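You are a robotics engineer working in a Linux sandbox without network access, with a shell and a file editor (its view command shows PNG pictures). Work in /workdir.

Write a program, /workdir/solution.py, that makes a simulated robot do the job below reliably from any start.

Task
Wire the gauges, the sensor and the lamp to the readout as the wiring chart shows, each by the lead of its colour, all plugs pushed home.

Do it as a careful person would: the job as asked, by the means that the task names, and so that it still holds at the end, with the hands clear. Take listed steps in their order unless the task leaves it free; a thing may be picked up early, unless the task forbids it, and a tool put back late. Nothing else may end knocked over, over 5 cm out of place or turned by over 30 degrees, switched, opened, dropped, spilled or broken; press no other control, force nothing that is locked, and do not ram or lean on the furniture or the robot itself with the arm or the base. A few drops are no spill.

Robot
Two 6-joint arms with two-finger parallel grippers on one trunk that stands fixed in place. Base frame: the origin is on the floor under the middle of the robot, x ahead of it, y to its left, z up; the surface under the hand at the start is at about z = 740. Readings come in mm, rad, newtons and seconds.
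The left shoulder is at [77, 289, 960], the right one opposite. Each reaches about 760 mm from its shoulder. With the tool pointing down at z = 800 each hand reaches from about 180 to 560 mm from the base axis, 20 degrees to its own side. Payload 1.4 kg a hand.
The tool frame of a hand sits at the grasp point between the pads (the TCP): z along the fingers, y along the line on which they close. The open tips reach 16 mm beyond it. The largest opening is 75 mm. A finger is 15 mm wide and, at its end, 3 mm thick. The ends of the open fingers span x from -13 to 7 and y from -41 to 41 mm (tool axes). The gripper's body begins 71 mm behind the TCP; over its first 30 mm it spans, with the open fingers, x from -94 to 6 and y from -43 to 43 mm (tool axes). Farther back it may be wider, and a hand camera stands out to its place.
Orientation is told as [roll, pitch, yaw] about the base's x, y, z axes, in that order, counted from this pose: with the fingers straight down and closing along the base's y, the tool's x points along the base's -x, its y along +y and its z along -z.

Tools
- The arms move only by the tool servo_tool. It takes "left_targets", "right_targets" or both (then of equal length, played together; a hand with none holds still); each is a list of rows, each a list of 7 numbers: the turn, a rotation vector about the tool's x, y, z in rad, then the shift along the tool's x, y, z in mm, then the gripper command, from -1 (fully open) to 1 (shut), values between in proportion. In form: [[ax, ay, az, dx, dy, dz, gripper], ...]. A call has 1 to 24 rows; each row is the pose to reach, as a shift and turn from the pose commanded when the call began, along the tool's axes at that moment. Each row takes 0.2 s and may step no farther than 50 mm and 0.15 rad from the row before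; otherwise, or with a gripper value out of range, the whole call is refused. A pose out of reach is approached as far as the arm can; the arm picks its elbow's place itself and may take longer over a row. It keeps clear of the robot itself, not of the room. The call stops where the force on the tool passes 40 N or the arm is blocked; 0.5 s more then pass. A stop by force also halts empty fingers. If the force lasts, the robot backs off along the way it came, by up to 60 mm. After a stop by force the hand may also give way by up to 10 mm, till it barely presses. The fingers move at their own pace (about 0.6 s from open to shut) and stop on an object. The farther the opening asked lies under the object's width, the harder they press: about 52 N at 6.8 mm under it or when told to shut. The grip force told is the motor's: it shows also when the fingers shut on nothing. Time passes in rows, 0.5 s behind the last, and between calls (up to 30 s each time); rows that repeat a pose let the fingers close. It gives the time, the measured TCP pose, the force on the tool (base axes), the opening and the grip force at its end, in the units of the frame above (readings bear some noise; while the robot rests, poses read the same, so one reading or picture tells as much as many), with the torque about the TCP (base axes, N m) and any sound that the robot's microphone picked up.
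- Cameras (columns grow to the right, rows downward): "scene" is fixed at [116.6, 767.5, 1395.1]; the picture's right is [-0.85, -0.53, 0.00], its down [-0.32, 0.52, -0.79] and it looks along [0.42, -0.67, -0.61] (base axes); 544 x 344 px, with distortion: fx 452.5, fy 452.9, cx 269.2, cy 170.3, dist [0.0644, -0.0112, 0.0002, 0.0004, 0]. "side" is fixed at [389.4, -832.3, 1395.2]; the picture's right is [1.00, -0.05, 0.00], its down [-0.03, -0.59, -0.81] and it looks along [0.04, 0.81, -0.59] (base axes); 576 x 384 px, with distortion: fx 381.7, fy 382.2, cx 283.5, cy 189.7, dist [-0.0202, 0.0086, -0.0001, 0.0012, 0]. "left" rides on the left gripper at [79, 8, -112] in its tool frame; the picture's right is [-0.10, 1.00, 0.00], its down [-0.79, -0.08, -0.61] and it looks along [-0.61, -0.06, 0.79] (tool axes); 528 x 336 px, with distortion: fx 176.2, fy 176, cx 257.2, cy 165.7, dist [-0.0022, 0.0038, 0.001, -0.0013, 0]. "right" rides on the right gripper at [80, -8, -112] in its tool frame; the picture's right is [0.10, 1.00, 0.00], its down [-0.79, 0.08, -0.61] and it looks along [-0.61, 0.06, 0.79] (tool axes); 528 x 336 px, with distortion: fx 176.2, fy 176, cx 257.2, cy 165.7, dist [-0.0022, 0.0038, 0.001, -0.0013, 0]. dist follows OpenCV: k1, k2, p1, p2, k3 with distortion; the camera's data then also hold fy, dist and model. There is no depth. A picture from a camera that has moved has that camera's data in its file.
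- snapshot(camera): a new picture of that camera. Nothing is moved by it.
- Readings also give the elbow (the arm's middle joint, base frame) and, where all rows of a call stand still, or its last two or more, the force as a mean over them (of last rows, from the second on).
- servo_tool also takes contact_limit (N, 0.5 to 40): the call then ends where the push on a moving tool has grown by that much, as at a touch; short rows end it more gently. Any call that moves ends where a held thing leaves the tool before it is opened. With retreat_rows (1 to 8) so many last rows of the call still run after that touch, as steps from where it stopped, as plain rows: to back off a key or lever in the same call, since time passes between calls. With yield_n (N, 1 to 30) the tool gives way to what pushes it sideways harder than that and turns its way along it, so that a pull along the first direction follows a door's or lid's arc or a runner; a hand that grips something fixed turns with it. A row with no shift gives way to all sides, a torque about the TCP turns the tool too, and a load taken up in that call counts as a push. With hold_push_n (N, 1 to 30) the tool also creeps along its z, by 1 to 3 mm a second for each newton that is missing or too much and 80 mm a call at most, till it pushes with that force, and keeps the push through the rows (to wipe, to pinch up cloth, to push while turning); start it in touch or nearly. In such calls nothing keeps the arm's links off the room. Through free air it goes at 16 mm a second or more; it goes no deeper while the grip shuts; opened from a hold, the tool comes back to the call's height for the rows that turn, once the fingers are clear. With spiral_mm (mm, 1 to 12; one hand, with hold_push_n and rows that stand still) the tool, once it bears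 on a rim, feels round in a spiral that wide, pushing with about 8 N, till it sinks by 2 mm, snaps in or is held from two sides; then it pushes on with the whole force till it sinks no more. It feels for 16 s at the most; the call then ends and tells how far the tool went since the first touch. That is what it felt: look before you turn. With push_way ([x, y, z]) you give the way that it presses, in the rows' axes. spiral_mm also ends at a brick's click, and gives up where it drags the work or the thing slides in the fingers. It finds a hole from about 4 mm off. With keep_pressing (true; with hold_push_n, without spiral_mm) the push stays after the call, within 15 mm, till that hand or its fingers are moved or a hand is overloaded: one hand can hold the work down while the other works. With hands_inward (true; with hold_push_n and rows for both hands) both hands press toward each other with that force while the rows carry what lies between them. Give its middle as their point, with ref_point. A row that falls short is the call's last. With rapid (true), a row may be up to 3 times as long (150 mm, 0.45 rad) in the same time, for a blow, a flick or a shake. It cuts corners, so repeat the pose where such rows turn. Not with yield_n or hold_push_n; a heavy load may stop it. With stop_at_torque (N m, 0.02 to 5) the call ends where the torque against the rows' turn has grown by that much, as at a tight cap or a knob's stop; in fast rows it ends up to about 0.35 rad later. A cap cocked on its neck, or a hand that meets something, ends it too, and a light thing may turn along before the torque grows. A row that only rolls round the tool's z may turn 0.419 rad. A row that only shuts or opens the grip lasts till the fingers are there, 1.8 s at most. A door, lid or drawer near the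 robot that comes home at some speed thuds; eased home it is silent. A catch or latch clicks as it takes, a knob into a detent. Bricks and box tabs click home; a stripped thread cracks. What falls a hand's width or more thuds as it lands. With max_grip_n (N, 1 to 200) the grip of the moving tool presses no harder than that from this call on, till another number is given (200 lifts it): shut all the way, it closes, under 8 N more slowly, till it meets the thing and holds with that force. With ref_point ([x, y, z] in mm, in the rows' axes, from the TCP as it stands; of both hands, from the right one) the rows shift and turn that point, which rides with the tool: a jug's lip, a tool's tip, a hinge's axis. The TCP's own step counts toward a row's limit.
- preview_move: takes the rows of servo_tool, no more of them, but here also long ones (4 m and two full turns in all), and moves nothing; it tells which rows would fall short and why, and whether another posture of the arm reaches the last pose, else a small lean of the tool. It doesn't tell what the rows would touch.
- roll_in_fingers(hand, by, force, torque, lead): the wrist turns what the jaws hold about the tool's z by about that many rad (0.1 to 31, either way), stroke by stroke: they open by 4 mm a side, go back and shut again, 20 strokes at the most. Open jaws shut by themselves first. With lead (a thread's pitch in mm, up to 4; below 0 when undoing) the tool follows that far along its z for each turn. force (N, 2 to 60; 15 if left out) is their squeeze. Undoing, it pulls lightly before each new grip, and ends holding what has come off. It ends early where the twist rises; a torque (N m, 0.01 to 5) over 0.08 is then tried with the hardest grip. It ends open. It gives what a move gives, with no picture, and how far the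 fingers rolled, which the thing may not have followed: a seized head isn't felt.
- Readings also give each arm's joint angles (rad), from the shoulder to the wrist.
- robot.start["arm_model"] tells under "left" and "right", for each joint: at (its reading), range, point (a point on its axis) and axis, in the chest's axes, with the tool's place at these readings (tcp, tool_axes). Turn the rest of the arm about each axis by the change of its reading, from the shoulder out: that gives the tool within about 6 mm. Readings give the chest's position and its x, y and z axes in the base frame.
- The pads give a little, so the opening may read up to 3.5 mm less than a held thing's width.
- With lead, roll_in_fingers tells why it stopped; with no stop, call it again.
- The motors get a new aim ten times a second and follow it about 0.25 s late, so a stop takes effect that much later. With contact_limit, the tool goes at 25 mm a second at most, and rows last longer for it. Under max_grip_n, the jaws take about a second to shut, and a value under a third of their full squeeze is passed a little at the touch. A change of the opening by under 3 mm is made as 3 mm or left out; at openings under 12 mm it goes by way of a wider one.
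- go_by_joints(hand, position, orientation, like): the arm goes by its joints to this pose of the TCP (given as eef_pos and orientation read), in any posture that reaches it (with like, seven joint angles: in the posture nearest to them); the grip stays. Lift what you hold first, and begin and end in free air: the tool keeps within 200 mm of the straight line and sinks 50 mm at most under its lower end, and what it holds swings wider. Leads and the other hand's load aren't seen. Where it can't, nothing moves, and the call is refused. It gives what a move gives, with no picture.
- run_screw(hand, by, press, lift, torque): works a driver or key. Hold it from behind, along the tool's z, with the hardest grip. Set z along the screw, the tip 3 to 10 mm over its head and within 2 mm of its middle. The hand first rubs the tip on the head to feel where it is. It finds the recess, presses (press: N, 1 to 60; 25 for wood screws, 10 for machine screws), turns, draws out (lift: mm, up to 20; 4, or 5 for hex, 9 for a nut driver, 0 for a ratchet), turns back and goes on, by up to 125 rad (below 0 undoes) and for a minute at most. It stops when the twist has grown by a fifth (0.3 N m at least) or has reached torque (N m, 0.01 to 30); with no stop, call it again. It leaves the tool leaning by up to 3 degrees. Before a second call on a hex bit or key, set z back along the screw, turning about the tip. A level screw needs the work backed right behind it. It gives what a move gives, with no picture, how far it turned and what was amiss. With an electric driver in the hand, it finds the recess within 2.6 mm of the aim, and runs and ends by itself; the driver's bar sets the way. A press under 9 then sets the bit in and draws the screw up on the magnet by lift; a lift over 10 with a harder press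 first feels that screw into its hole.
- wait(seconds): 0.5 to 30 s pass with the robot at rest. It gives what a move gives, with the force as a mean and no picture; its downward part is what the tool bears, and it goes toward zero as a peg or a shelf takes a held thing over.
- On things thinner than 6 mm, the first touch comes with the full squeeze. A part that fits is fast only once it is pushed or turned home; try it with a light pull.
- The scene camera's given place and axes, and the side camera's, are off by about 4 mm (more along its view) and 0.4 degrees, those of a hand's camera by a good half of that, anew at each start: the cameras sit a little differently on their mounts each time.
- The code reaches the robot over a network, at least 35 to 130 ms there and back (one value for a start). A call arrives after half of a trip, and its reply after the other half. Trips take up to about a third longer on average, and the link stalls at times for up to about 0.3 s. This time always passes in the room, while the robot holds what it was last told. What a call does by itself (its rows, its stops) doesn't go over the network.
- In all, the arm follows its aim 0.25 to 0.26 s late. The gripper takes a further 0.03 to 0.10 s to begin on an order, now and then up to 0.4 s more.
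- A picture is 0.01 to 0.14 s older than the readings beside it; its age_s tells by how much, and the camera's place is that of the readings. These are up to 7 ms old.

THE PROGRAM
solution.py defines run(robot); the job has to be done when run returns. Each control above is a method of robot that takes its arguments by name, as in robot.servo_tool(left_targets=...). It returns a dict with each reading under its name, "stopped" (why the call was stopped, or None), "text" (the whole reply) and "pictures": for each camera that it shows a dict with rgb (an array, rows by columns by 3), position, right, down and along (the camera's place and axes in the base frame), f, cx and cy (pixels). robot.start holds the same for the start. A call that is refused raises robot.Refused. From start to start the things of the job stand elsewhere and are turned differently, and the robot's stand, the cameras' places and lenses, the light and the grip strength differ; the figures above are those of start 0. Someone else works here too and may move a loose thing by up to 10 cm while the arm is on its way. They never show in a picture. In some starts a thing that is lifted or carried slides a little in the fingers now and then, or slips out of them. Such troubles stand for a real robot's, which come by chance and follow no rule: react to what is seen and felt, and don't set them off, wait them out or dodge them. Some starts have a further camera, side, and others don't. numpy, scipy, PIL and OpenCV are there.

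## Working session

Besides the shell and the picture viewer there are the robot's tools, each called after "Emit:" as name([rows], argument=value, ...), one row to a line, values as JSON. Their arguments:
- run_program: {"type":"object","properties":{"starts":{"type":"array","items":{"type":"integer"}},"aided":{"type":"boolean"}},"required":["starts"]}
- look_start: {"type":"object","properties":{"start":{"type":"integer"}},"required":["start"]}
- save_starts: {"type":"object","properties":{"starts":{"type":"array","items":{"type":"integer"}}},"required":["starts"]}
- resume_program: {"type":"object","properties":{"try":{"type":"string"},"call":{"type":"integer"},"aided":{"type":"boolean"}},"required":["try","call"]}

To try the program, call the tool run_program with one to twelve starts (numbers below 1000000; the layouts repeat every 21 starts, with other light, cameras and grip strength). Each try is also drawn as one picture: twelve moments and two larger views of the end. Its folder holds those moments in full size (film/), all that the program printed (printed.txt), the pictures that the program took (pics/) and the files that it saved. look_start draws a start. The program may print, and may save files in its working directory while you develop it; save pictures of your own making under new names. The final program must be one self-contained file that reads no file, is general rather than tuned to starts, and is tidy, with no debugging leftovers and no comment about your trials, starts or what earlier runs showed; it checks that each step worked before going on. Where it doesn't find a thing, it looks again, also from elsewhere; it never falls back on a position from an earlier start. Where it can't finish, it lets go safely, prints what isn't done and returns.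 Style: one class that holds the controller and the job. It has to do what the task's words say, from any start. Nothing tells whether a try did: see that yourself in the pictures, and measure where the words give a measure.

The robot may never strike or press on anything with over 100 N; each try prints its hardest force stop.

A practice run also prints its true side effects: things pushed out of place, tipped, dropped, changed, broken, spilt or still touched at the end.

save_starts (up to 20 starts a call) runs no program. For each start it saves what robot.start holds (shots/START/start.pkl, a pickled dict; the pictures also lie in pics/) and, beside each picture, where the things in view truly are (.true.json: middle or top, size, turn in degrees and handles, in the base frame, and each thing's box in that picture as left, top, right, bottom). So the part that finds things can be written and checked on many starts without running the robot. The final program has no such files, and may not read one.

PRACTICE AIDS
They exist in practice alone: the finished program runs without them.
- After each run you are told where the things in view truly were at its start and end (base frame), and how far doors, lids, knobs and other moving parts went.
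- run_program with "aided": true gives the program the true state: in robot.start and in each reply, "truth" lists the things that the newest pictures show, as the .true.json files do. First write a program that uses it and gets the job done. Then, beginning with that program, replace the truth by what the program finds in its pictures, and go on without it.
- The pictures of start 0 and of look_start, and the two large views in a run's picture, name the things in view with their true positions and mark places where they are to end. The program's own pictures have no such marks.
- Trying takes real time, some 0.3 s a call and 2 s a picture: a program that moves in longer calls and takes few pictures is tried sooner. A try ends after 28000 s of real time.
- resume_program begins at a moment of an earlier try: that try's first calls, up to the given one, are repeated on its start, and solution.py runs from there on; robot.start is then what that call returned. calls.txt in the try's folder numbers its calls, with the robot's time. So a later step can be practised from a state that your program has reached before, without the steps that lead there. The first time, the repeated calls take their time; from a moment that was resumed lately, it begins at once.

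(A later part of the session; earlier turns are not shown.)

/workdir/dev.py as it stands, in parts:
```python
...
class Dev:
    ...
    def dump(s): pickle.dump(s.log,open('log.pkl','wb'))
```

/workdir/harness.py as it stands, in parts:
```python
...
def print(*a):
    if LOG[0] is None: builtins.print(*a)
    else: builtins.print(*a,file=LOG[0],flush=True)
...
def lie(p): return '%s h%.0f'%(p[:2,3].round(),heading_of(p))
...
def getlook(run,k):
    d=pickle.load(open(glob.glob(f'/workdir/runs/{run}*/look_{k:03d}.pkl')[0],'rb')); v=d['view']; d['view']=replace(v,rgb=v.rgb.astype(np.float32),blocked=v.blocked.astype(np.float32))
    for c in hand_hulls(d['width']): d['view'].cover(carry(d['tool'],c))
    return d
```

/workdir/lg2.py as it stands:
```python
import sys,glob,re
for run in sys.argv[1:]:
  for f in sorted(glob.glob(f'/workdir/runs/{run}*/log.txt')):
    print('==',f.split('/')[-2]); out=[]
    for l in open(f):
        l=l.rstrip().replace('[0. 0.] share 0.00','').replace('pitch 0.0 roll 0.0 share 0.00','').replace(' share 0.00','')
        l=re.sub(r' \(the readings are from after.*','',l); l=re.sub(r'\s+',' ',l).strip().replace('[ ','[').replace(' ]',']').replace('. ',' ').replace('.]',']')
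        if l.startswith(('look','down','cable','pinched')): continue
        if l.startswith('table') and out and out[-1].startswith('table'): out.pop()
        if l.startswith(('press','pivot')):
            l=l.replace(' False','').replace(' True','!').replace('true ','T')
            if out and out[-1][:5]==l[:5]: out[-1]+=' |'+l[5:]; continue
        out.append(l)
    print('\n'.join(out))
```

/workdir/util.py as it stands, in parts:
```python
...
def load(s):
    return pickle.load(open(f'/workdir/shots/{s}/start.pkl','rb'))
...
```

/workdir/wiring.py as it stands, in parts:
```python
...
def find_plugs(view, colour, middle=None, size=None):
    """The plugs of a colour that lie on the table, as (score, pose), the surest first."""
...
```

```bash
cd /workdir && python lg2.py 029_start2 | grep -vE "^(press|check)" | cut -c1-200
```

```text
== 029_start2
survey 3 0.90 [133 396] h-117; 0.74 [207 370] h-120;
PICK [133 396] h-117 (15, 0)
grip w 15.1
held 7 w 15.1 [-5.1 13.7] a-75 T-e [-1.1 4.1 0.1] tilt 91/90
REST [100 360] h-9
survey 9 0.92 [99 360] h-21; 0.89 [141 429] h-24;
PICK [99 360] h-21 (40, 0)
grip w 15.1
held 13 w 15.1 [-1.4 15.6] a-50 T-e [0.3 -1.9 1.2] tilt 90/90
MARK micrometer_held call 34 t 52.2 look 13
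socket micrometer heading -0 lean 0
short 4.3 [1 11.8] a-52 T-e [1.9 0.1 5.3] tilt 88/90
SOUND 72 heard: snap
WATCH 74 micrometer [-1 -2 3] 87 ['connect', 'wire_lead', 'wire']
MARK micrometer_done call 76 t 99.0 look 15
survey 16 0.93 [67 301] h45;
PICK [67 301] h45 (47, 0)
grip w 15.1
held 20 w 15.1 [-0.6 13.8] a-40 T-e [2 -4.1 -2.2] tilt 90/88
MARK 3_held call 88 t 114.2 look 20
socket 3 heading 60 lean 0
short 4.1 [1.8 10.4] a-43 T-e [-0.7 -5 2.2] tilt 1/1
SOUND 110 heard: snap
WATCH 112 3 [-3 -1 1] 1 ['connect', 'wire_lead', 'wire']
MARK 3_done call 114 t 145.1 look 22
survey 23 0.97 [-17 189] h-81; 0.96 [50 206] h-93;
PICK [-17 189] h-81 (40, 0)
grip w 15.1
held 27 w 15.1 [-2.1 15.5] a-52 T-e [1.2 4.1 -0.2] tilt 90/88
MARK height gauge_held call 126 t 162.2 look 27
socket height gauge heading -0 lean 0
short 0.9 [-1.1 15] a-50 T-e [0.3 0 3.7] tilt 89/89
SOUND 148 heard: snap
WATCH 150 height gauge [-1 -2 3] 88 ['connect', 'wire_lead', 'wire']
MARK height gauge_done call 152 t 194.3 look 29
survey 30 0.74 [130 210] h-39;
PINCH [130 210] h-39 at [76 249] h-29 (20, 0)
grip w 3.3
held 32 w 3.1
REST [100 340] h18
survey 34 0.95 [109 344] h21;
PICK [109 344] h21 (47, 0)
grip w 15.1
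held 38 w 15.1 [-0.6 15.8] a-42 T-e [-1.2 -3.4 1.1] tilt 89/89
MARK 2_held call 181 t 232.6 look 38
socket 2 heading 60 lean 0
short 1.6 [-1.3 13.4] a-42 T-e [1 -3.9 1.7] tilt 0/0
SOUND 201 heard: snap
WATCH 203 2 [-3 -2 1] 1 ['connect', 'wire_lead', 'wire']
MARK 2_done call 205 t 262.3 look 40
survey 41 0.97 [6 -323] h102; 0.90 [85 -309] h99;
PICK [6 -323] h102 (15, 180)
grip w 15.1
held 45 w 15.1 [0.9 13.2] a105 T-e [0.5 3.6 -0.9] tilt 90/90
REST [80 -340] h-129
survey 47 0.75 [88 -340] h54; 0.73 [85 -308] h99;
PICK [88 -340] h54 (40, 0)
Trying again: the blue plug is not where it was.
survey 49 0.73 [85 -309] h93; 0.71 [88 -341] h54;
PICK [85 -309] h93 (15, 0)
Trying again: the blue plug is not where it was.
survey 51 0.74 [85 -309] h96; 0.73 [88 -340] h54;
PICK [88 -340] h54 (15, 180)
Trying again: the blue plug is not where it was.
survey 53 0.73 [84 -309] h96; 0.73 [87 -341] h54;
PINCH [87 -341] h54 at [56 -377] h44 (20, 0)
grip w 2.9
held 55 w 2.7
REST [80 -340] h6
survey 57 0.94 [86 -309] h93; 0.91 [111 -328] h36;
PICK [111 -328] h36 (40, 0)
Trying again: the blue plug is not where it was.
survey 59
survey 60 0.88 [195 -323] h63; 0.83 [264 -359] h54;
PICK [195 -323] h63 (40, 0)
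grip w 15.1
held 64 w 15.1 [-0.9 16.3] a-50 T-e [0.2 -2.7 -4.8] tilt 89/90
MARK sensor_held call 273 t 376.2 look 64
socket sensor heading -0 lean 0
short 3.2 [0.6 13.2] a-48 T-e [1.7 -1.9 3.3] tilt 91/89
SOUND 297 heard: snap
WATCH 299 sensor [0 -2 3] 90 ['connect', 'wire_lead', 'wire']
MARK sensor_done call 301 t 413.4 look 66
survey 67 0.88 [103 -379] h-51;
PICK [103 -379] h-51 (47, 0)
grip w 15.1
held 71 w 15.1 [-1.3 15] a-45 T-e [-0.5 1.1 3] tilt 80/88
MARK TRIG_held call 313 t 429.9 look 71
socket TRIG heading -70 lean 0
short 2.7 [-2.8 10.9] a-40 T-e [-0.1 1.9 2.5] tilt 6/0
SOUND 354 heard: snap
WATCH 355 TRIG [-4 -4 0] 7 ['connect', 'wire_lead', 'wire']
MARK TRIG_done call 357 t 479.9 look 73
survey 74 0.96 [-4 -195] h126; 0.96 [60 -148] h126;
PICK [-4 -195] h126 (15, 180)
grip w 15.1
held 78 w 15.1 [0.9 13] a105 T-e [0.4 1 -2.1] tilt 90/90
REST [140 -380] h-130
survey 80 0.94 [133 -367] h48;
PICK [133 -367] h48 (40, 0)
grip w 15.1
held 84 w 15.1 [-1 15.2] a-50 T-e [0.2 -2.8 1.4] tilt 90/90
MARK lamp_held call 387 t 526.7 look 84
socket lamp heading -0 lean 0
short -2.4 [-3.4 16.7] a-50 T-e [1.8 -1.3 3.1] tilt 89/89
SOUND 409 heard: snap
WATCH 411 lamp [0 -2 3] 89 ['connect', 'wire_lead', 'wire']
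MARK lamp_done call 413 t 560.4 look 86
survey 87 0.56 [168 -338] h9;
PICK [168 -338] h9 (47, 0)
grip w 15.1
held 91 w 15.1 [-0.1 14.7] a-44 T-e [1.4 -3 0.3] tilt 90/89
MARK OUT_held call 425 t 577.0 look 91
socket OUT heading -75 lean 0
short 2.4 [1.2 12.7] a-42 T-e [-1.6 3 1.1] tilt 0/0
SOUND 447 heard: snap
WATCH 449 OUT [-3 -2 1] 1 ['connect', 'wire_lead', 'wire']
MARK OUT_done call 451 t 609.0 look 93
```

```bash
cd /workdir && python - <<'E'
import pickle,numpy as np
O=pickle.load(open('O.pkl','rb')); O[2]=np.array([352,-120,740.]); pickle.dump(O,open('O.pkl','wb'))
E
python lg2.py 029_start12 | grep -E "^(press|check|socket|Trying|STOP|SOUND)" | cut -c1-700 | head -50
```

```text
socket micrometer heading -0 lean 0
check 14 clear 8.4 w 15.2 [-1.4 15.3] a-51 T-e [0.4 0.1 -2] tilt 89/90
check 15 clear 9.3 w 15.2 [-1.2 15.4] a-52 T-e [-0.1 -0.4 -2.4] tilt 89/89
press 6 [1 9.4 4.3] F [-3 -1 -7] T[2 9 0] 87
press 6 [-0.6 0.9 2] F [-5 1 -12] T[1 0 0] 88 | 6 [2.4 0.4 2.1] F [-2 0 -6] T[5 0 0] 87 | 6 [-3.2 0.4 6.3] F [2 -1 -5] T[-1 0 4] 87 | 10 [-3.9 0.2 9.9] F [2 0 -5] T[-1 0 7] 88 | 14 [-4.9 0.7 12.2] F [3 -0 -10] T[-1 0 8] 87 | 18 [-4.8 1.2 13.9] F [-5 -1 -18] T[-1 0 9] 87 | 22 [-5.4 1.2 15.2] F [-8 1 -22] T[-1 0 9] 86
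STOP 73 stopped in row 7 (left hand): the arm was blocked; the commanded pose is now the measured one
press 26 [-2.2 0.6 9.8] F [2 -0 -0] T[-2 0 9] 85 | 6 [0.9 3.6 1.7] F [-1 0 -9] T[3 3 0] 87 | 6 [-1.8 -0.3 2.5] F [-3 1 -8] T[0 0 1] 87 | 6 [-1.5 3 1.8] F [-1 -1 -7] T[1 3 0] 87 | 6 [2.3 -2.5 2.1] F [-3 1 -7] T[4 -2 0] 87 | 6 [5.1 1 2.1] F [-2 0 -8] T[7 1 0] 87 | 6 [-6.2 0.8 1.8] F [1 1 -6] T[-4 1 0] 87
Trying again: the red pin did not find its socket.
socket micrometer heading -0 lean 0
check 23 clear 7.0 w 14.9 [0.6 14.8] a-46 T-e [-5.4 0.1 -25.8] tilt 88/88
check 24 clear 6.8 w 14.9 [0.3 14.6] a-47 T-e [-5.8 0.3 -26.2] tilt 87/89
press 6 [-1.1 8.4 25] F [0 -0 -8] T[-6 8 -3] 86
Trying again: there is no room for the left hand at socket micrometer.
socket micrometer heading -0 lean 0
check 31 clear 9.2 w 15.2 [-2.2 13.4] a-49 T-e [-1.3 0.2 -4.9] tilt 87/88
check 32 clear 8.4 w 15.2 [-3.1 12.9] a-47 T-e [-0.6 -0 -4.8] tilt 89/88
press 6 [1.3 8.8 6.9] F [-2 -1 -9] T[1 8 0] 90
press 6 [-1.8 0.7 8.9] F [2 -0 -5] T[0 0 7] 90 | 10 [-2.2 0.9 11.4] F [-1 -1 -9] T[0 0 9] 90 | 14 [-2.4 1 13.2] F [-1 -1 -12] T[0 0 10] 90
SOUND 193 heard: snap
press 18 [-4 1.3 18.4] F [2 -1 -12]! T[0 0 14] 90 | 22 [-4 1.8 19.6] F [-3 -0 -22] T[0 0 14] 89
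STOP 209 stopped in row 2 (left hand): the force on the tool passed its limit at 40 N
socket 3 heading 60 lean 0
check 44 clear 9.7 w 14.9 [-1.2 15] a-42 T-e [0.6 1.5 -0.2] tilt 1/1
check 45 clear 9.9 w 14.9 [-1.2 15] a-42 T-e [-0.1 1.1 0.3] tilt 1/0
press 6 [0.3 9.1 3.5] F [-2 -0 -7] T[0 10 1] 1
press 6 [-1.1 -0.3 9.3] F [0 1 -6] T[0 1 9] 2 | 10 [-1.3 -0.5 11.4] F [0 -1 -7] T[-0 0 10] 1 | 14 [-1.3 -0.2 13.5] F [1 -0 -13] T[-0 0 11] 1
SOUND 249 heard: snap
press 18 [-2.3 -0.5 17.7] F [0 -1 -15]! T[-0 0 15] 1 | 22 [-1.3 -0 18.9] F [-3 -1 -21] T[-0 0 15] 0
Trying again: the fingers missed the yellow plug.
socket height gauge heading -0 lean 0
check 68 clear 11.0 w 15.2 [-0.7 14.9] a-51 T-e [-0.2 0.5 -0.4] tilt 91/89
check 69 clear 11.1 w 15.2 [-1.4 14.4] a-51 T-e [-0.3 0 -0.3] tilt 90/90
press 6 [0.3 9.9 2] F [1 0 -6] T[1 10 0] 89
press 6 [-0.9 0.3 10.9] F [-9 2 -11] T[0 0 9] 89 | 10 [-1.9 -0.6 12.8] F [-6 0 -14] T[-1 0 10] 89
SOUND 334 heard: snap
press 14 [-3.1 0.7 17.7] F [1 0 -13]! T[0 0 14] 89 | 18 [-2.7 1 18.9] F [-11 0 -25] T[-1 0 14] 88
socket 2 heading 80 lean 0
check 75 clear 12.8 w 15.2 [-1.6 14.9] a-44 T-e [-0.1 1.2 -1.1] tilt 1/1
check 76 clear 13.3 w 15.2 [-1.4 15] a-45 T-e [-0.2 1 -1.7] tilt 1/1
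press 6 [-1.4 10.4 4.4] F [-2 -1 -5] T[-1 11 1] 2
press 6 [-1.3 -0.5 9.4] F [-1 -0 -6] T[-1 0 9] 1 | 10 [-2.1 -0.3 11.8] F [-2 -1 -10] T[-1 0 10] 2 | 14 [-2 -0.2 13.4] F [-1 -0 -14] T[-1 0 11] 2 | 18 [-2.2 0.4 14.7] F [-1 -1 -18] T[-1 0 12] 2 | 22 [-2.4 0.3 15.8] F [-1 1 -23] T[-1 0 12] 2 | 26 [-2.6 1.2 16.9] F [-1 1 -27] T[-1 0 12] 2 | 30 [-2.6 3.8 19.3] F [-2 1 -31] T[-1 0 12] 2 | 6 [2.8 0.4 2.1] F [1 1 -5] T[3 0 1] 2 | 6 [-3.4 -0.9 8.2] F [1 -0 -4] T[-1 0 7] 2 | 10 [-3.6 -0.8 11.5] F [1 -0 -9] T[-1 0 10] 2 | 14 [-3.2 -0.5 13.2] F [-1 -1 -14] T[-1 0 11] 2 | 18 [-3.1 -0.3 14] F [-0 0 -19] T[-1 0 11] 3 | 22 [-2.7 0.5 15] F [-1 0 -24] T[-1 0 11] 3 | 26 [-3.4 0.6 16.3] F [-0 1 -26] T[-1 0 11] 3 | 30 [-3.2 2.3 18.5] F [1 2 -30] T[-1 0 12] 3 | 
Trying again: the yellow pin did not find its socket.
socket 2 heading 75 lean 0
check 83 clear 13.7 w 15.2 [-2.3 13.1] a-38 T-e [1.2 1.3 -0.1] tilt 2/2
check 84 clear 13.6 w 15.2 [-2.7 12.9] a-38 T-e [1.4 1.3 -0.9] tilt 2/0
press 6 [-0 9.5 3.3] F [-0 0 -6] T[-0 10 1] 3
press 6 [-1.6 0.1 8.9] F [-1 -1 -5] T[-1 0 8] 2 | 10 [-2 0.4 11.2] F [-0 1 -11] T[-1 0 9] 3 | 14 [-2.1 0.1 12.1] F [-3 -1 -17] T[-1 0 10] 3 | 18 [-2.3 0.4 13.6] F [-4 -0 -18] T[-1 0 11] 3 | 22 [-2.5 0.7 16.2] F [-2 -2 -21] T[-1 0 13] 3
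SOUND 501 heard: snap
press 26 [-2.8 1.3 19.1] F [-3 0 -24]! T[-1 0 15] 3 | 30 [-2.5 3.5 21] F [-3 0 -30] T[-1 0 15] 3
socket ring gauge heading -0 lean 0
```

```bash
cd /workdir && cat sheet.py; grep -E "look (14|15|75|76|83|84|90|91|98|99) " runs/029_start12/log.txt | cut -c1-200
```

```text
import sys; from harness import *; import util
run=sys.argv[1]; ks=[int(x) for x in sys.argv[2].split(',')]; k=float(sys.argv[3]) if len(sys.argv)>3 else 1.5; crop=int(sys.argv[4]) if len(sys.argv)>4 else 0
ims=[]
for n in ks:
    d=getlook(run,n); ex=[] if d['held'] is None else [d['tool']@d['held']]
    im=overlay(d['view'],k,ex if len(sys.argv)<6 else [],len(sys.argv)<6)
    if crop: im=im[int((160-crop)*k):int((160+crop)*k),int((257-crop)*k):int((257+crop)*k)]
    ims.append(util.lab(im[::-1,::-1],n))
util.save('a',util.grid(ims,max(1,min(len(ims),1600//ims[0].shape[1]))))
  look 14 left call 37 backing 262 corr [-2.2  0.3  0.9] [0.2 0.1 0. ] T-e [ 0.6  0.1 -2.1] tilt 89/90
  look 15 left call 39 backing 210 corr [ 0.3 -0.8 -0.1] [-0.   0.1 -0.1] T-e [ 0.1 -0.4 -2.5] tilt 89/90
  look 75 left call 353 backing 287 corr [ 0.5 -0.1  0.6] [ 0.3  0.2 -0. ] T-e [-0.7  1.2 -1. ] tilt 1/1
  look 76 left call 355 backing 292 corr [-0.1 -0.2 -0.4] [ 0. -0. -0.] T-e [-0.   1.  -1.7] tilt 1/0
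  look 83 left call 479 backing 294 corr [0.2 0.2 0.1] [ 0. -0.  0.] T-e [0.1 1.3 0. ] tilt 2/0
  look 84 left call 481 backing 304 corr [-0.5 -1.3 -0.2] [-0.   0.  -0.2] T-e [ 0.9  1.3 -0.9] tilt 2/0
  look 90 right call 521 backing 98 corr [-10.6   0.4   2.3] [-0.6  0.2  1. ] T-e [ 4.9 -5.8  7.1] tilt 90/90
  look 91 right call 523 backing 83 corr [ 1.1  0.8 -0.4] [-0.2  0.4 -0.4] T-e [ 4.  -5.8  6.2] tilt 89/89
  look 98 right call 618 backing 130 corr [ 4.8 -2.8 -1.8] [-0.2 -0.3 -0.2] T-e [ 3.4 -2.7  2.3] tilt 90/89
  look 99 right call 620 backing 121 corr [ 2.6 -2.5 -2.2] [-0.  -0.1 -0. ] T-e [-0.1 -1.3  1.5] tilt 91/90
```

```bash
cd /workdir && python sheet.py 029_start12 89,90,91,97,98,99 1 0; grep -E "look (8[5-9]|9[0-9]) " runs/029_start12/log.txt | cut -c1-160
```

```text
  look 85 right call 508 backing 187 corr [ 1.1 -3.8 -2. ] [-0.9  0.   0.1] 
  look 86 right call 510 backing 38 corr [ 1.4 -1.8  1.2] [-0.6 -0.9 -0. ] 
  look 87 right call 512 backing 28 corr [ 0.8 -0.9 -0.3] [-0.   0.1 -0.1] 
  look 88 right call 514 backing 25 corr [ 0.3 -0.7  0.1] [ 0. -0.  0.] 
  look 89 right call 516 backing 28 corr [-0.2 -0.8  0.2] [ 0.1 -0.   0. ] 
  look 90 right call 521 backing 98 corr [-10.6   0.4   2.3] [-0.6  0.2  1. ] T-e [ 4.9 -5.8  7.1] tilt 90/90
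  look 91 right call 523 backing 83 corr [ 1.1  0.8 -0.4] [-0.2  0.4 -0.4] T-e [ 4.  -5.8  6.2] tilt 89/89
  look 92 right call 600 backing 55 corr [ 1.4 -1.9 -1.4] [-0.  -0.1 -0.4] T-e [-1.4 -1.  -8.8] tilt 88/90
  look 93 right call 605 backing 191 corr [ 0.3 -0.7 -0.2] [ 0.  -0.  -0.1] 
  look 94 right call 607 backing 17 corr [-0.4  1.5  0.2] [ 0.  -0.1 -1.3] 
  look 95 right call 609 backing 14 corr [ 0.2  0.3 -0.2] [-0.2  0.2 -0.5] 
  look 96 right call 611 backing 14 corr [-0.1  0.4 -0.5] [-0.1  0.1 -0.4] 
  look 97 right call 613 backing 15 corr [ 1.1  0.6 -0.3] [-0.1  0.4 -0.6] 
  look 98 right call 618 backing 130 corr [ 4.8 -2.8 -1.8] [-0.2 -0.3 -0.2] T-e [ 3.4 -2.7  2.3] tilt 90/89
  look 99 right call 620 backing 121 corr [ 2.6 -2.5 -2.2] [-0.  -0.1 -0. ] T-e [-0.1 -1.3  1.5] tilt 91/90
```

View /workdir/v/a.png

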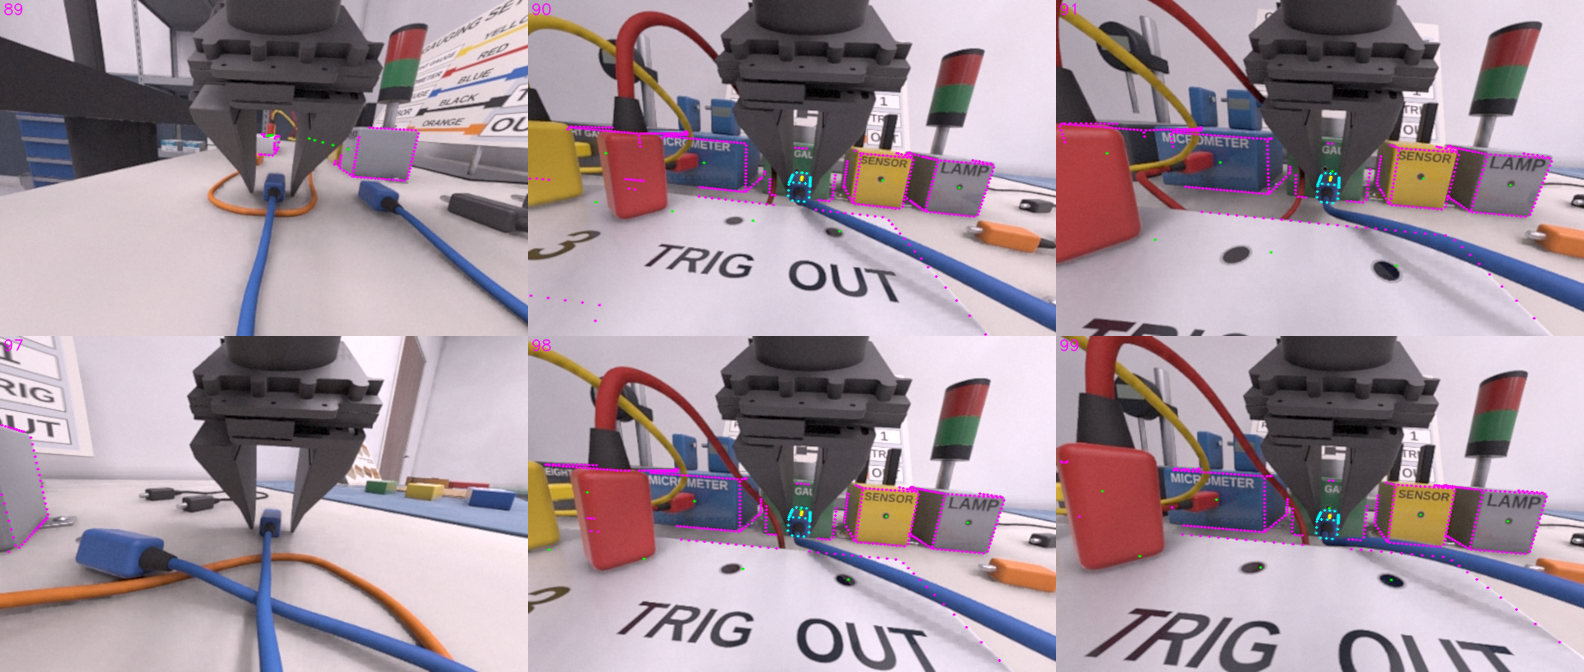

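```bash
cd /workdir && python sheet.py 029_start12 17,18,19,20,22,23,52,53,54,55,56,57 1 0 x; python - <<'E'
from harness import *
for k in (17,18,19,22,23,52,53,56,57):
    d=getlook('029_start12',k); print(k,[(t[0][:3],t[1].round(),t[2],t[3]) for t in d['truth'] if t[0].startswith(d['colour'])], d['tool'][:3,3].round())
E
```

```text
17 [('red', array([102., 408.,   8.]), -171.0, 90), ('red', array([ 92., 417.,  25.]), 140.0, 97)] [ 70. 298. 152.]
18 [('red', array([102., 408.,   8.]), -171.0, 90), ('red', array([ 92., 417.,  25.]), 140.0, 97)] [-30. 249. 149.]
19 [('red', array([102., 408.,   8.]), -171.0, 90), ('red', array([ 92., 417.,  25.]), 140.0, 97)] [ 88. 427.  84.]
22 [('red', array([ 95., 410.,   8.]), -116.0, 90), ('red', array([ 88., 419.,  25.]), 138.0, 95)] [101. 416.  33.]
23 [('red', array([ 31., 302.,   8.]), 127.0, 90), ('red', array([82., 70., 41.]), -13.0, 88)] [97. 70. 47.]
52 [('yel', array([106., 333.,   8.]), 117.0, 90), ('yel', array([ 80., 335.,   8.]), -133.0, 90)] [ 69. 301. 151.]
53 [('yel', array([106., 333.,   8.]), 117.0, 90), ('yel', array([ 80., 335.,   8.]), -133.0, 90)] [ 74. 344.  85.]
56 [('yel', array([106., 333.,   8.]), 118.0, 90), ('yel', array([ 80., 335.,   8.]), 12.0, 90)] [105. 346.  32.]
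57 [('yel', array([104., 330.,   8.]), 87.0, 90), ('yel', array([ 73., 330.,   8.]), -131.0, 90)] [ 69. 298. 136.]
```

View /workdir/v/a.png

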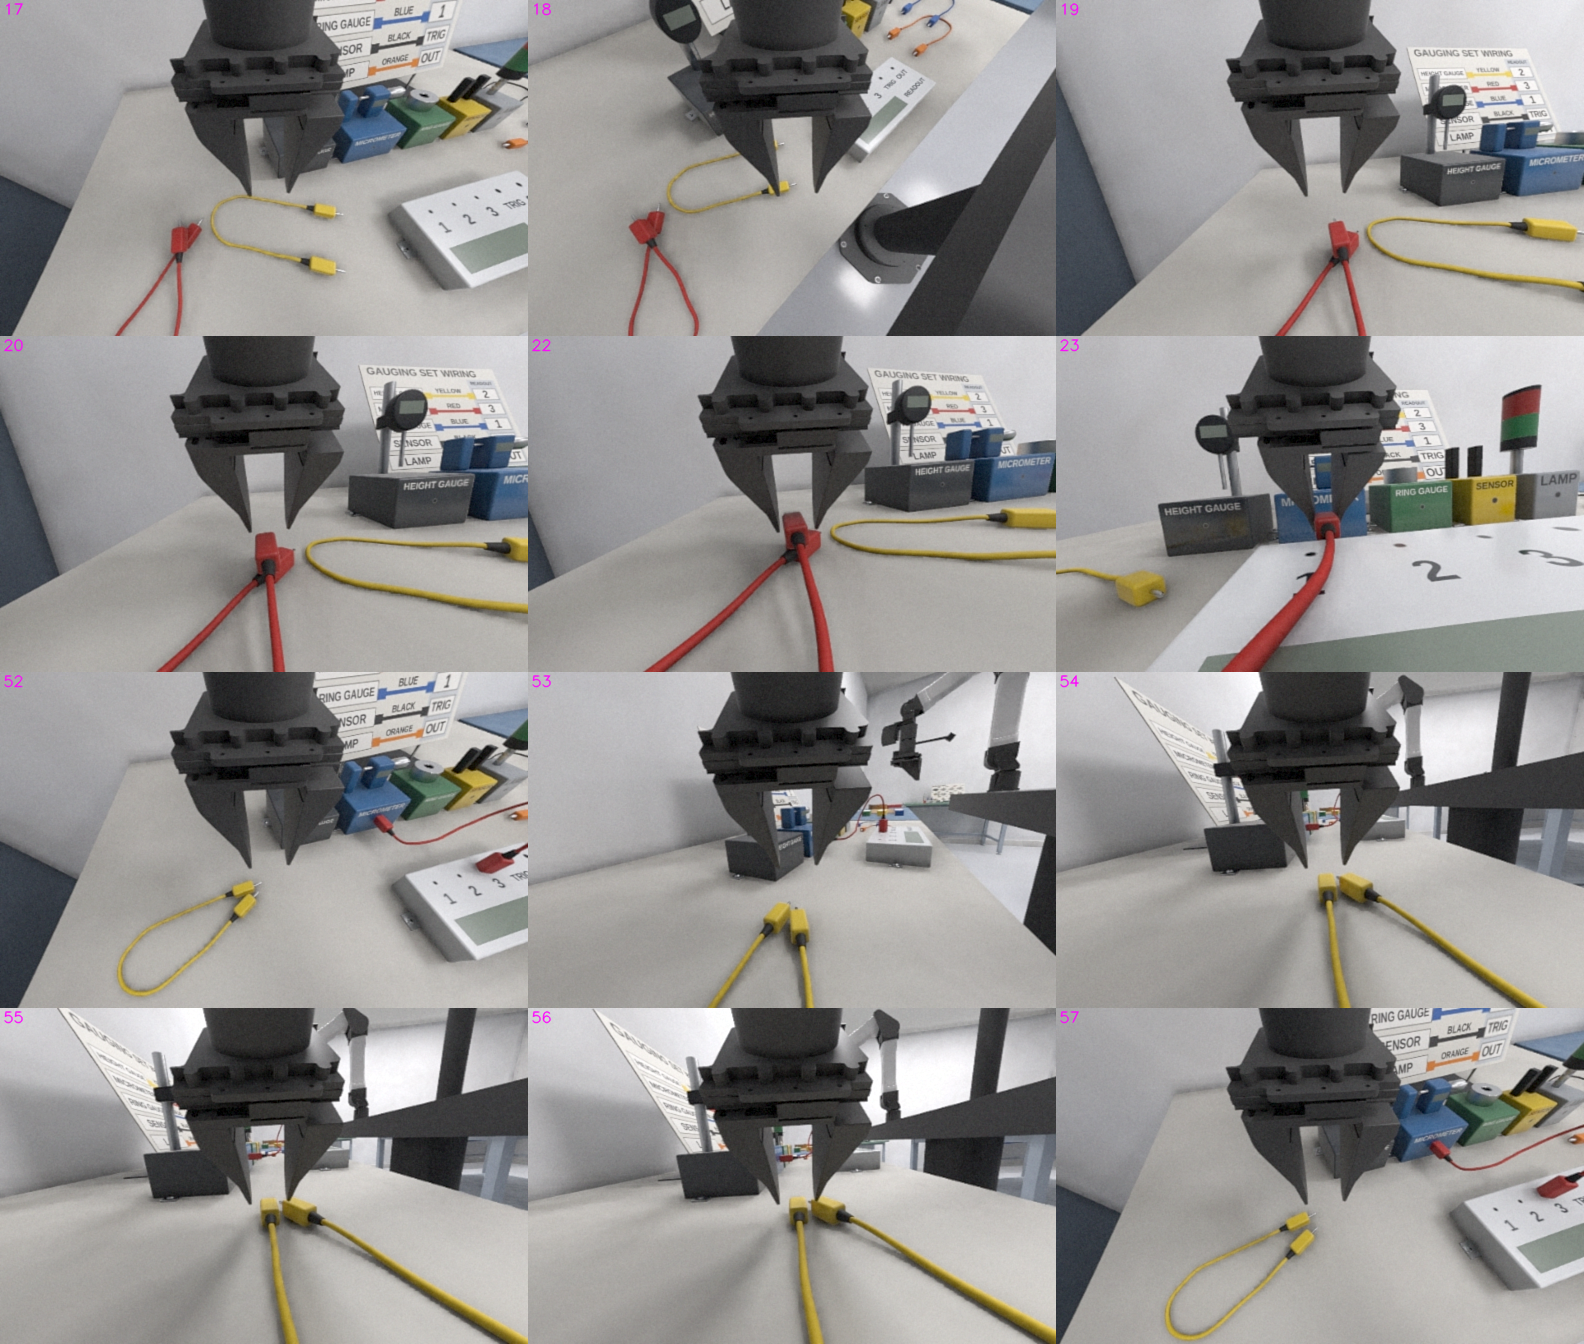

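```bash
cd /workdir && python sheet.py 029_start2 46,47,48,50,52,57,58,30,87 1 0 x; python - <<'E'
from harness import *
for k,c in ((48,(88,-340)),(50,(85,-309)),(52,(88,-340)),(58,(111,-328))):
    d=getlook('029_start2',k); print(k,[(t[0][:3],t[1].round(),t[2],t[3]) for t in d['truth'] if t[0].startswith(d['colour'])], d['tool'][:3,3].round(), [(round(s,2),lie(p)) for s,p in find_plugs(d['view'],'blue',np.array(c),26)], [(round(s,2),lie(p)) for s,p in find_plugs(d['view'],'blue',np.array(c),60)])
E
grep -E "look (4[6-9]|5[0-8]) " runs/029_start2/log.txt | cut -c1-160
```

```text
48 [('blu', array([  88., -310.,    8.]), 124.0, 90), ('blu', array([  88., -340.,   21.]), 99.0, 102)] [  80. -349.   83.] [(np.float64(0.68), '[  87. -311.] h99')] [(np.float64(0.68), '[  87. -311.] h99')]
50 [('blu', array([  88., -310.,    8.]), 124.0, 90), ('blu', array([  88., -340.,   21.]), 99.0, 102)] [  85. -319.   86.] [(np.float64(0.84), '[  84. -331.] h54'), (np.float64(0.63), '[  86. -308.] h102')] [(np.float64(0.63), '[  86. -308.] h102')]
52 [('blu', array([  88., -310.,    8.]), 124.0, 90), ('blu', array([  88., -340.,   21.]), 99.0, 102)] [  89. -339.   84.] [(np.float64(0.79), '[  84. -311.] h99'), (np.float64(0.74), '[  78. -348.] h54')] [(np.float64(0.79), '[  83. -311.] h99'), (np.float64(0.74), '[  78. -348.] h54')]
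58 [('blu', array([  90., -310.,    8.]), 78.0, 90), ('blu', array([ 115., -330.,   10.]), -145.0, 83)] [ 102. -337.   84.] [(np.float64(0.92), '[  88. -308.] h90'), (np.float64(0.74), '[ 114. -327.] h33')] [(np.float64(0.92), '[  87. -308.] h93'), (np.float64(0.74), '[ 114. -327.] h33')]
  look 46 right call 220 backing 0 corr [0. 0. 0.] [0. 0. 0.] T-e [1.1 5.7 2. ] tilt 91/90
  look 47 right call 226 backing 179 corr [-0.4 -1.4 -0.7] [-0.   0.  -0.3] 
  look 48 right call 228 backing 58 corr [-0.2  0.2 -0.1] [-0.3  0.3  0.4] 
  look 49 right call 230 backing 187 corr [-0.1  0.4 -0.3] [0.1 0.1 0.1] 
  look 50 right call 232 backing 34 corr [ 0.2 -1.1  0.8] [ 0.1 -0.1  0. ] 
  look 51 right call 234 backing 190 corr [-0.2 -0.5 -0.7] [-0.   0.  -0.1] 
  look 52 right call 237 backing 0 corr [0. 0. 0.] [0. 0. 0.] 
  look 53 right call 240 backing 183 corr [0.5 0.9 0.3] [ 0.  -0.1  0.1] 
  look 54 right call 242 backing 41 corr [0.7 0.7 1.7] [-0.2 -0.1  0.1] 
  look 55 right call 244 backing 31 corr [0.1 0.5 1.5] [-0.2 -0.5 -0. ] 
  look 56 right call 252 backing 122 corr [-1.5 -0.2  1.2] [-0.2  0.2 -0.3] T-e [ 0.5 -0.5 12.5] tilt 83/90
  look 57 right call 257 backing 190 corr [-0.1  0.1 -0. ] [ 0.  -0.1 -0. ] 
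  look 58 right call 259 backing 81 corr [-0.5 -0.5 -0.2] [ 0.   0.  -0.1] 
```

View /workdir/v/a.png

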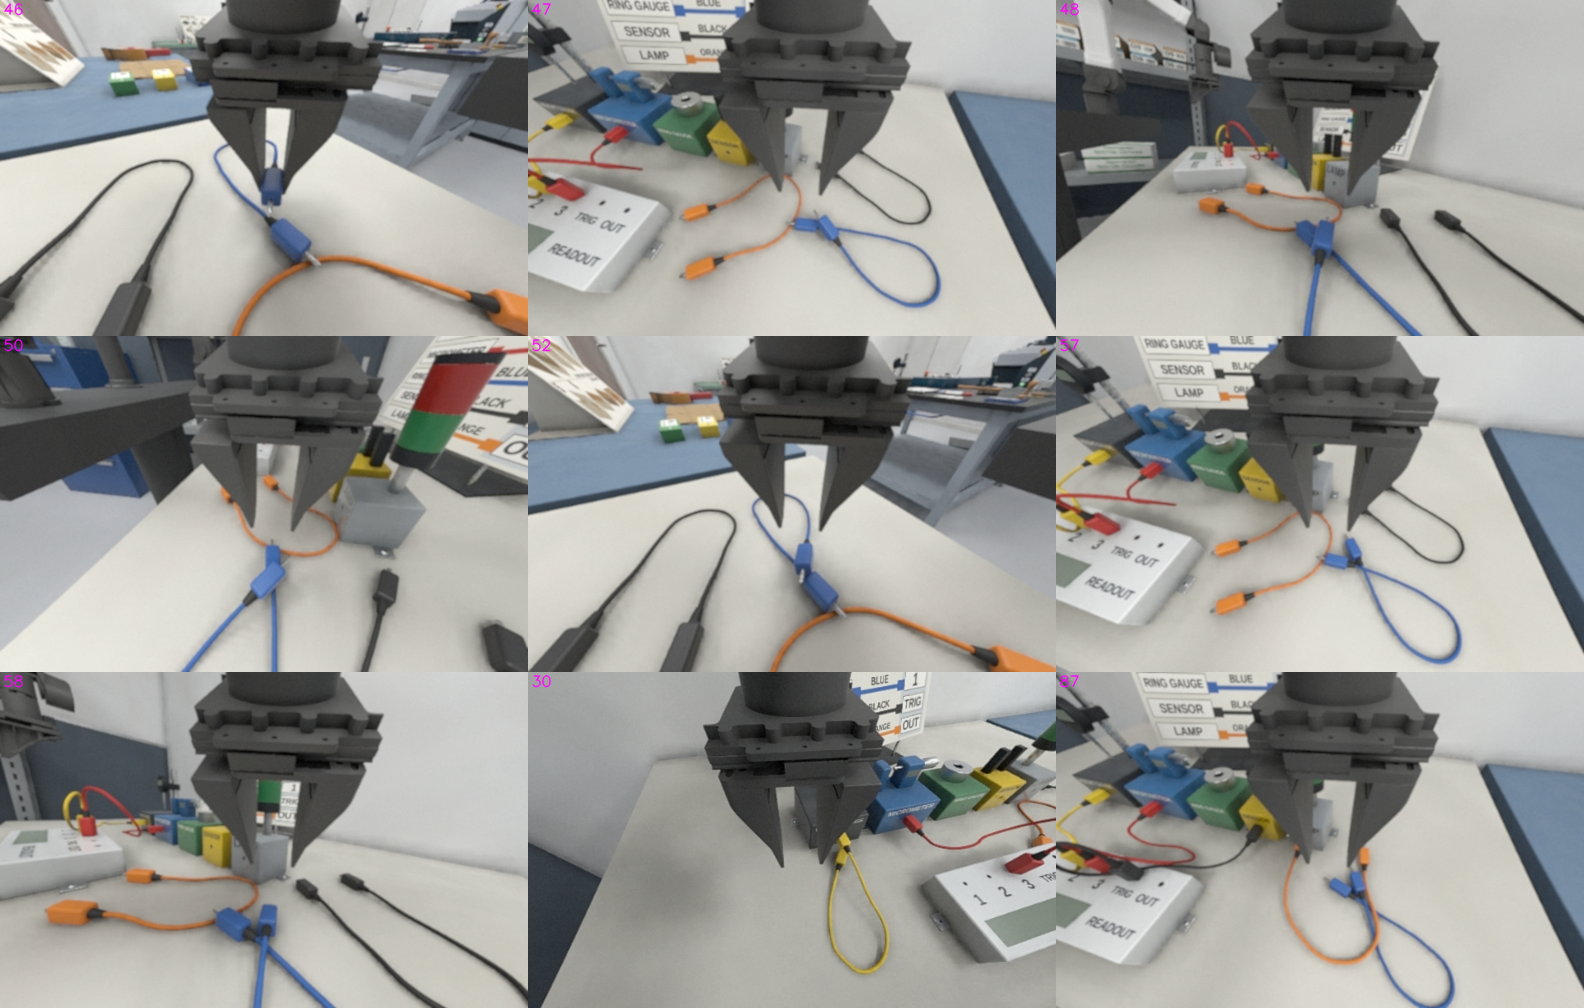

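```bash
cd /workdir && python sheet.py 029_start12 33,34,36,37,38,145 1 0 x; grep -nE "^(20[5-9]|21[0-1]|84[0-4]|93[5-9]|940)[ :.]" runs/029_start12/calls.txt | cut -c1-260; python lg2.py 029_start12 | grep -A8 "socket TRIG" | cut -c1-900; grep -E "look 3[3-8] " runs/029_start12/log.txt | cut -c1-160
```

```text
205:205 251.2 s snapshot
206:206 252.6 s servo_tool
207:207 252.8 s snapshot
208:208 258.9 s servo_tool
209:209 260.0 s servo_tool
210:210 262.8 s servo_tool
211:211 263.0 s snapshot
840:840 1053.7 s servo_tool
841:841 1054.7 s servo_tool
842:842 1055.7 s servo_tool
843:843 1057.0 s servo_tool
844:844 1058.0 s servo_tool
935:935 1177.3 s servo_tool
936:936 1178.5 s servo_tool
937:937 1179.8 s servo_tool
938:938 1181.1 s servo_tool
939:939 1182.2 s servo_tool
940:940 1186.3 s servo_tool
socket TRIG heading -55 lean 0
check 126 clear 6.8 w 15.2 [-1.1 14.2] a-42 T-e [0.6 -2.3 -1.4] tilt 2/1
check 127 clear 6.3 w 15.2 [-1.3 14.1] a-42 T-e [0.6 -0.9 -1.5] tilt 2/0
press 6 [-0.4 9 4.3] F [-4 0 -7] T[1 8 1] 1
short 2.3 [-0 12.1] a-42 T-e [1 -1.1 1.3] tilt 1/1
press 6 [-1.3 0.8 4.7] F [-1 -0 -6] T[1 -1 4] 2 | 10 [-2.4 0.8 7.1] F [-1 1 -10] T[1 -1 6] 1 | 14 [-1.7 0.1 9.1] F [-0 -0 -12] T[1 -1 7] 1 | 18 [-2 -0.3 11.8] F [-0 -1 -16] T[0 -0 8] 1 | 22 [-2 -0.9 13.7] F [-0 -2 -20] T[0 -0 9] 1 | 26 [-2 -2.5 15.2] F [-1 0 -24] T[0 -0 9] 0 | 30 [-2.2 -3.6 17] F [-1 0 -28] T[0 -0 9] 0 | 6 [3.5 -3.6 0.3] F [-0 -1 -1] T[5 -4 1] 1 | 6 [-2.5 0.6 5.2] F [-0 0 -6] T[0 -0 4] 1 | 10 [-1.9 0.3 7.6] F [0 -1 -8] T[0 -0 6] 1 | 14 [-1.9 -0 9.5] F [0 0 -14] T[0 -0 7] 1 | 18 [-2.6 -0.3 12] F [1 -0 -16] T[0 -0 8] 0 | 22 [-1.9 -0.6 13.5] F [-1 1 -21] T[0 -0 9] 0
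SOUND 841 heard: snap
STOP 841 stopped in row 2 (right hand): the force on the tool passed its limit at 40 N
press 26 [0.7 0.6 7.3] F [-2 0 -4]! T[0 -0 7] 0
  look 33 left call 199 backing 244 corr [ 0.2 -0.1  0.2] [ 0.1 -0.  -0. ] 
  look 34 left call 201 backing 67 corr [-1.3  0.2  1.3] [-0.2 -0.1  0.1] 
  look 35 left call 203 backing 54 corr [-0.3  1.1  0.1] [-0.  -0.   0.2] 
  look 36 left call 205 backing 53 corr [-0.  -0.3  0.1] [-0.1  0.   0. ] 
  look 37 left call 207 backing 48 corr [ 0.3  0.3 -0. ] [ 0.  -0.1  0.1] 
  look 38 left call 211 backing 58 corr [-0.3 -0.7  0.1] [-0.1  0.1 -0.2] T-e [-1.9 -0.3 21.6] tilt 85/90
```

View /workdir/v/a.png

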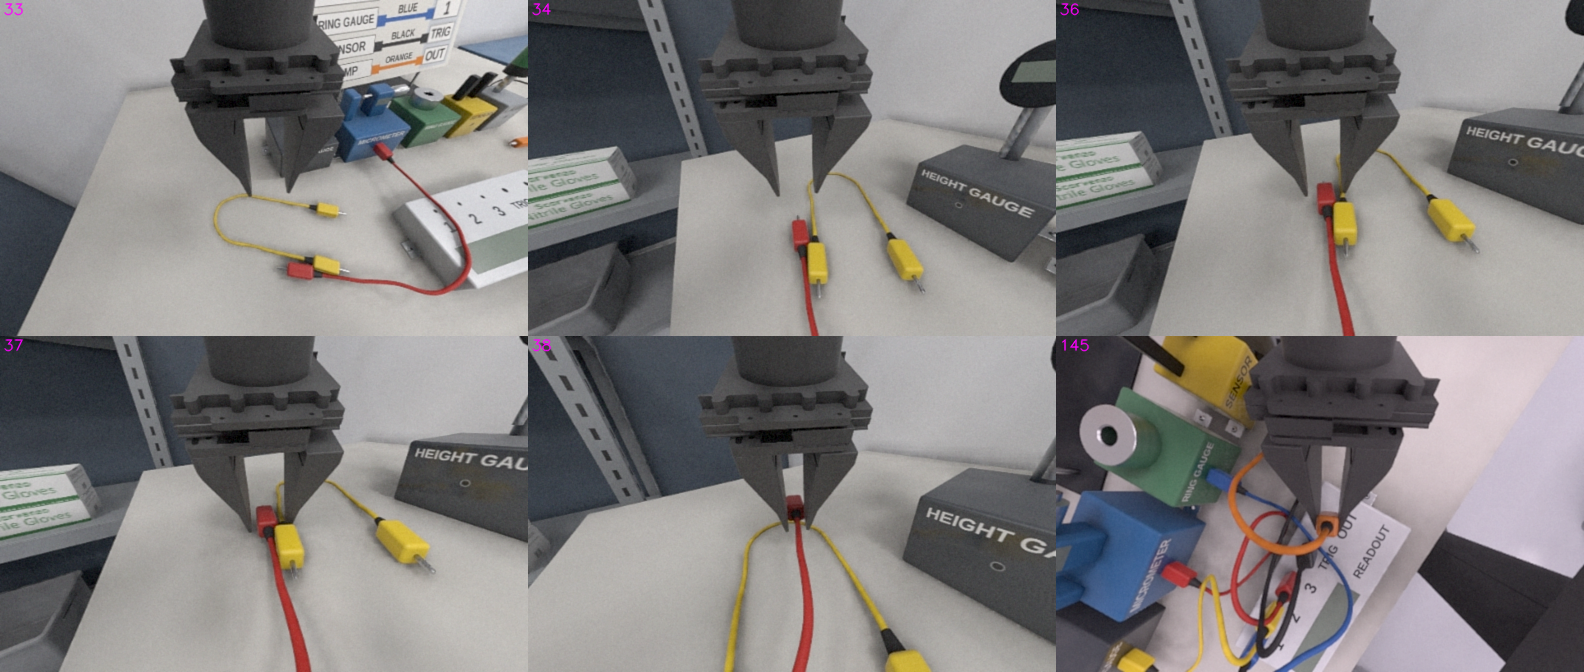

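```bash
cd /workdir && python sheet.py 029_start12 126,127,128 1.0 0 x; cp v/a.png v/b.png; python sheet.py 029_start2 72,73,74 1.0 0 x; python - <<'E'
import cv2,numpy as np
cv2.imwrite('v/a.png',np.vstack([cv2.imread('v/b.png'),cv2.imread('v/a.png')]))
E
python lg2.py 029_start2 | grep -A8 "socket TRIG" | cut -c1-900; ls runs/029_start12/film | head -20
```

```text
socket TRIG heading -70 lean 0
check 72 clear 3.6 w 15.1 [-4.1 13.2] a-40 T-e [-1.7 2 -1.6] tilt 11/5
check 73 clear 4.0 w 15.1 [-4.3 13.1] a-40 T-e [-0.7 2.5 -1.3] tilt 7/1
press 6 [-1.8 9 4.7] F [-3 -0 -9] T[-2 11 2] 6
short 2.7 [-2.8 10.9] a-40 T-e [-0.1 1.9 2.5] tilt 6/0
press 6 [0.3 -1.1 1.6] F [-1 2 -7] T[1 1 1] 7 | 6 [2.2 -0.1 1.8] F [-1 -1 -8] T[2 2 2] 6 | 6 [-4.6 -0.6 4.7] F [-4 1 -7] T[-5 2 5] 6 | 10 [-5.1 -0.1 6.2] F [-2 -2 -11] T[-6 2 5] 6 | 14 [-5.6 -0.5 7.2] F [-5 -1 -14] T[-6 2 6] 7 | 18 [-5.6 -0.8 8.6] F [-4 -1 -19] T[-6 2 6] 7 | 22 [-5.6 -0.6 9.5] F [-5 0 -22] T[-6 2 7] 7 | 26 [-6 -1 12.1] F [-3 -2 -23] T[-5 2 9] 7
SOUND 354 heard: snap
press 30 [-5.9 -1.4 13.9] F [-3 -2 -30]! T[-5 2 10] 7
WATCH 355 TRIG [-4 -4 0] 7 ['connect', 'wire_lead', 'wire']
00_0s.png
01_37s.png
02_83s.png
03_118s.png
04_188s.png
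05_263s.png
06_411s.png
07_572s.png
08_704s.png
09_822s.png
10_1013s.png
11_1186s.png
```

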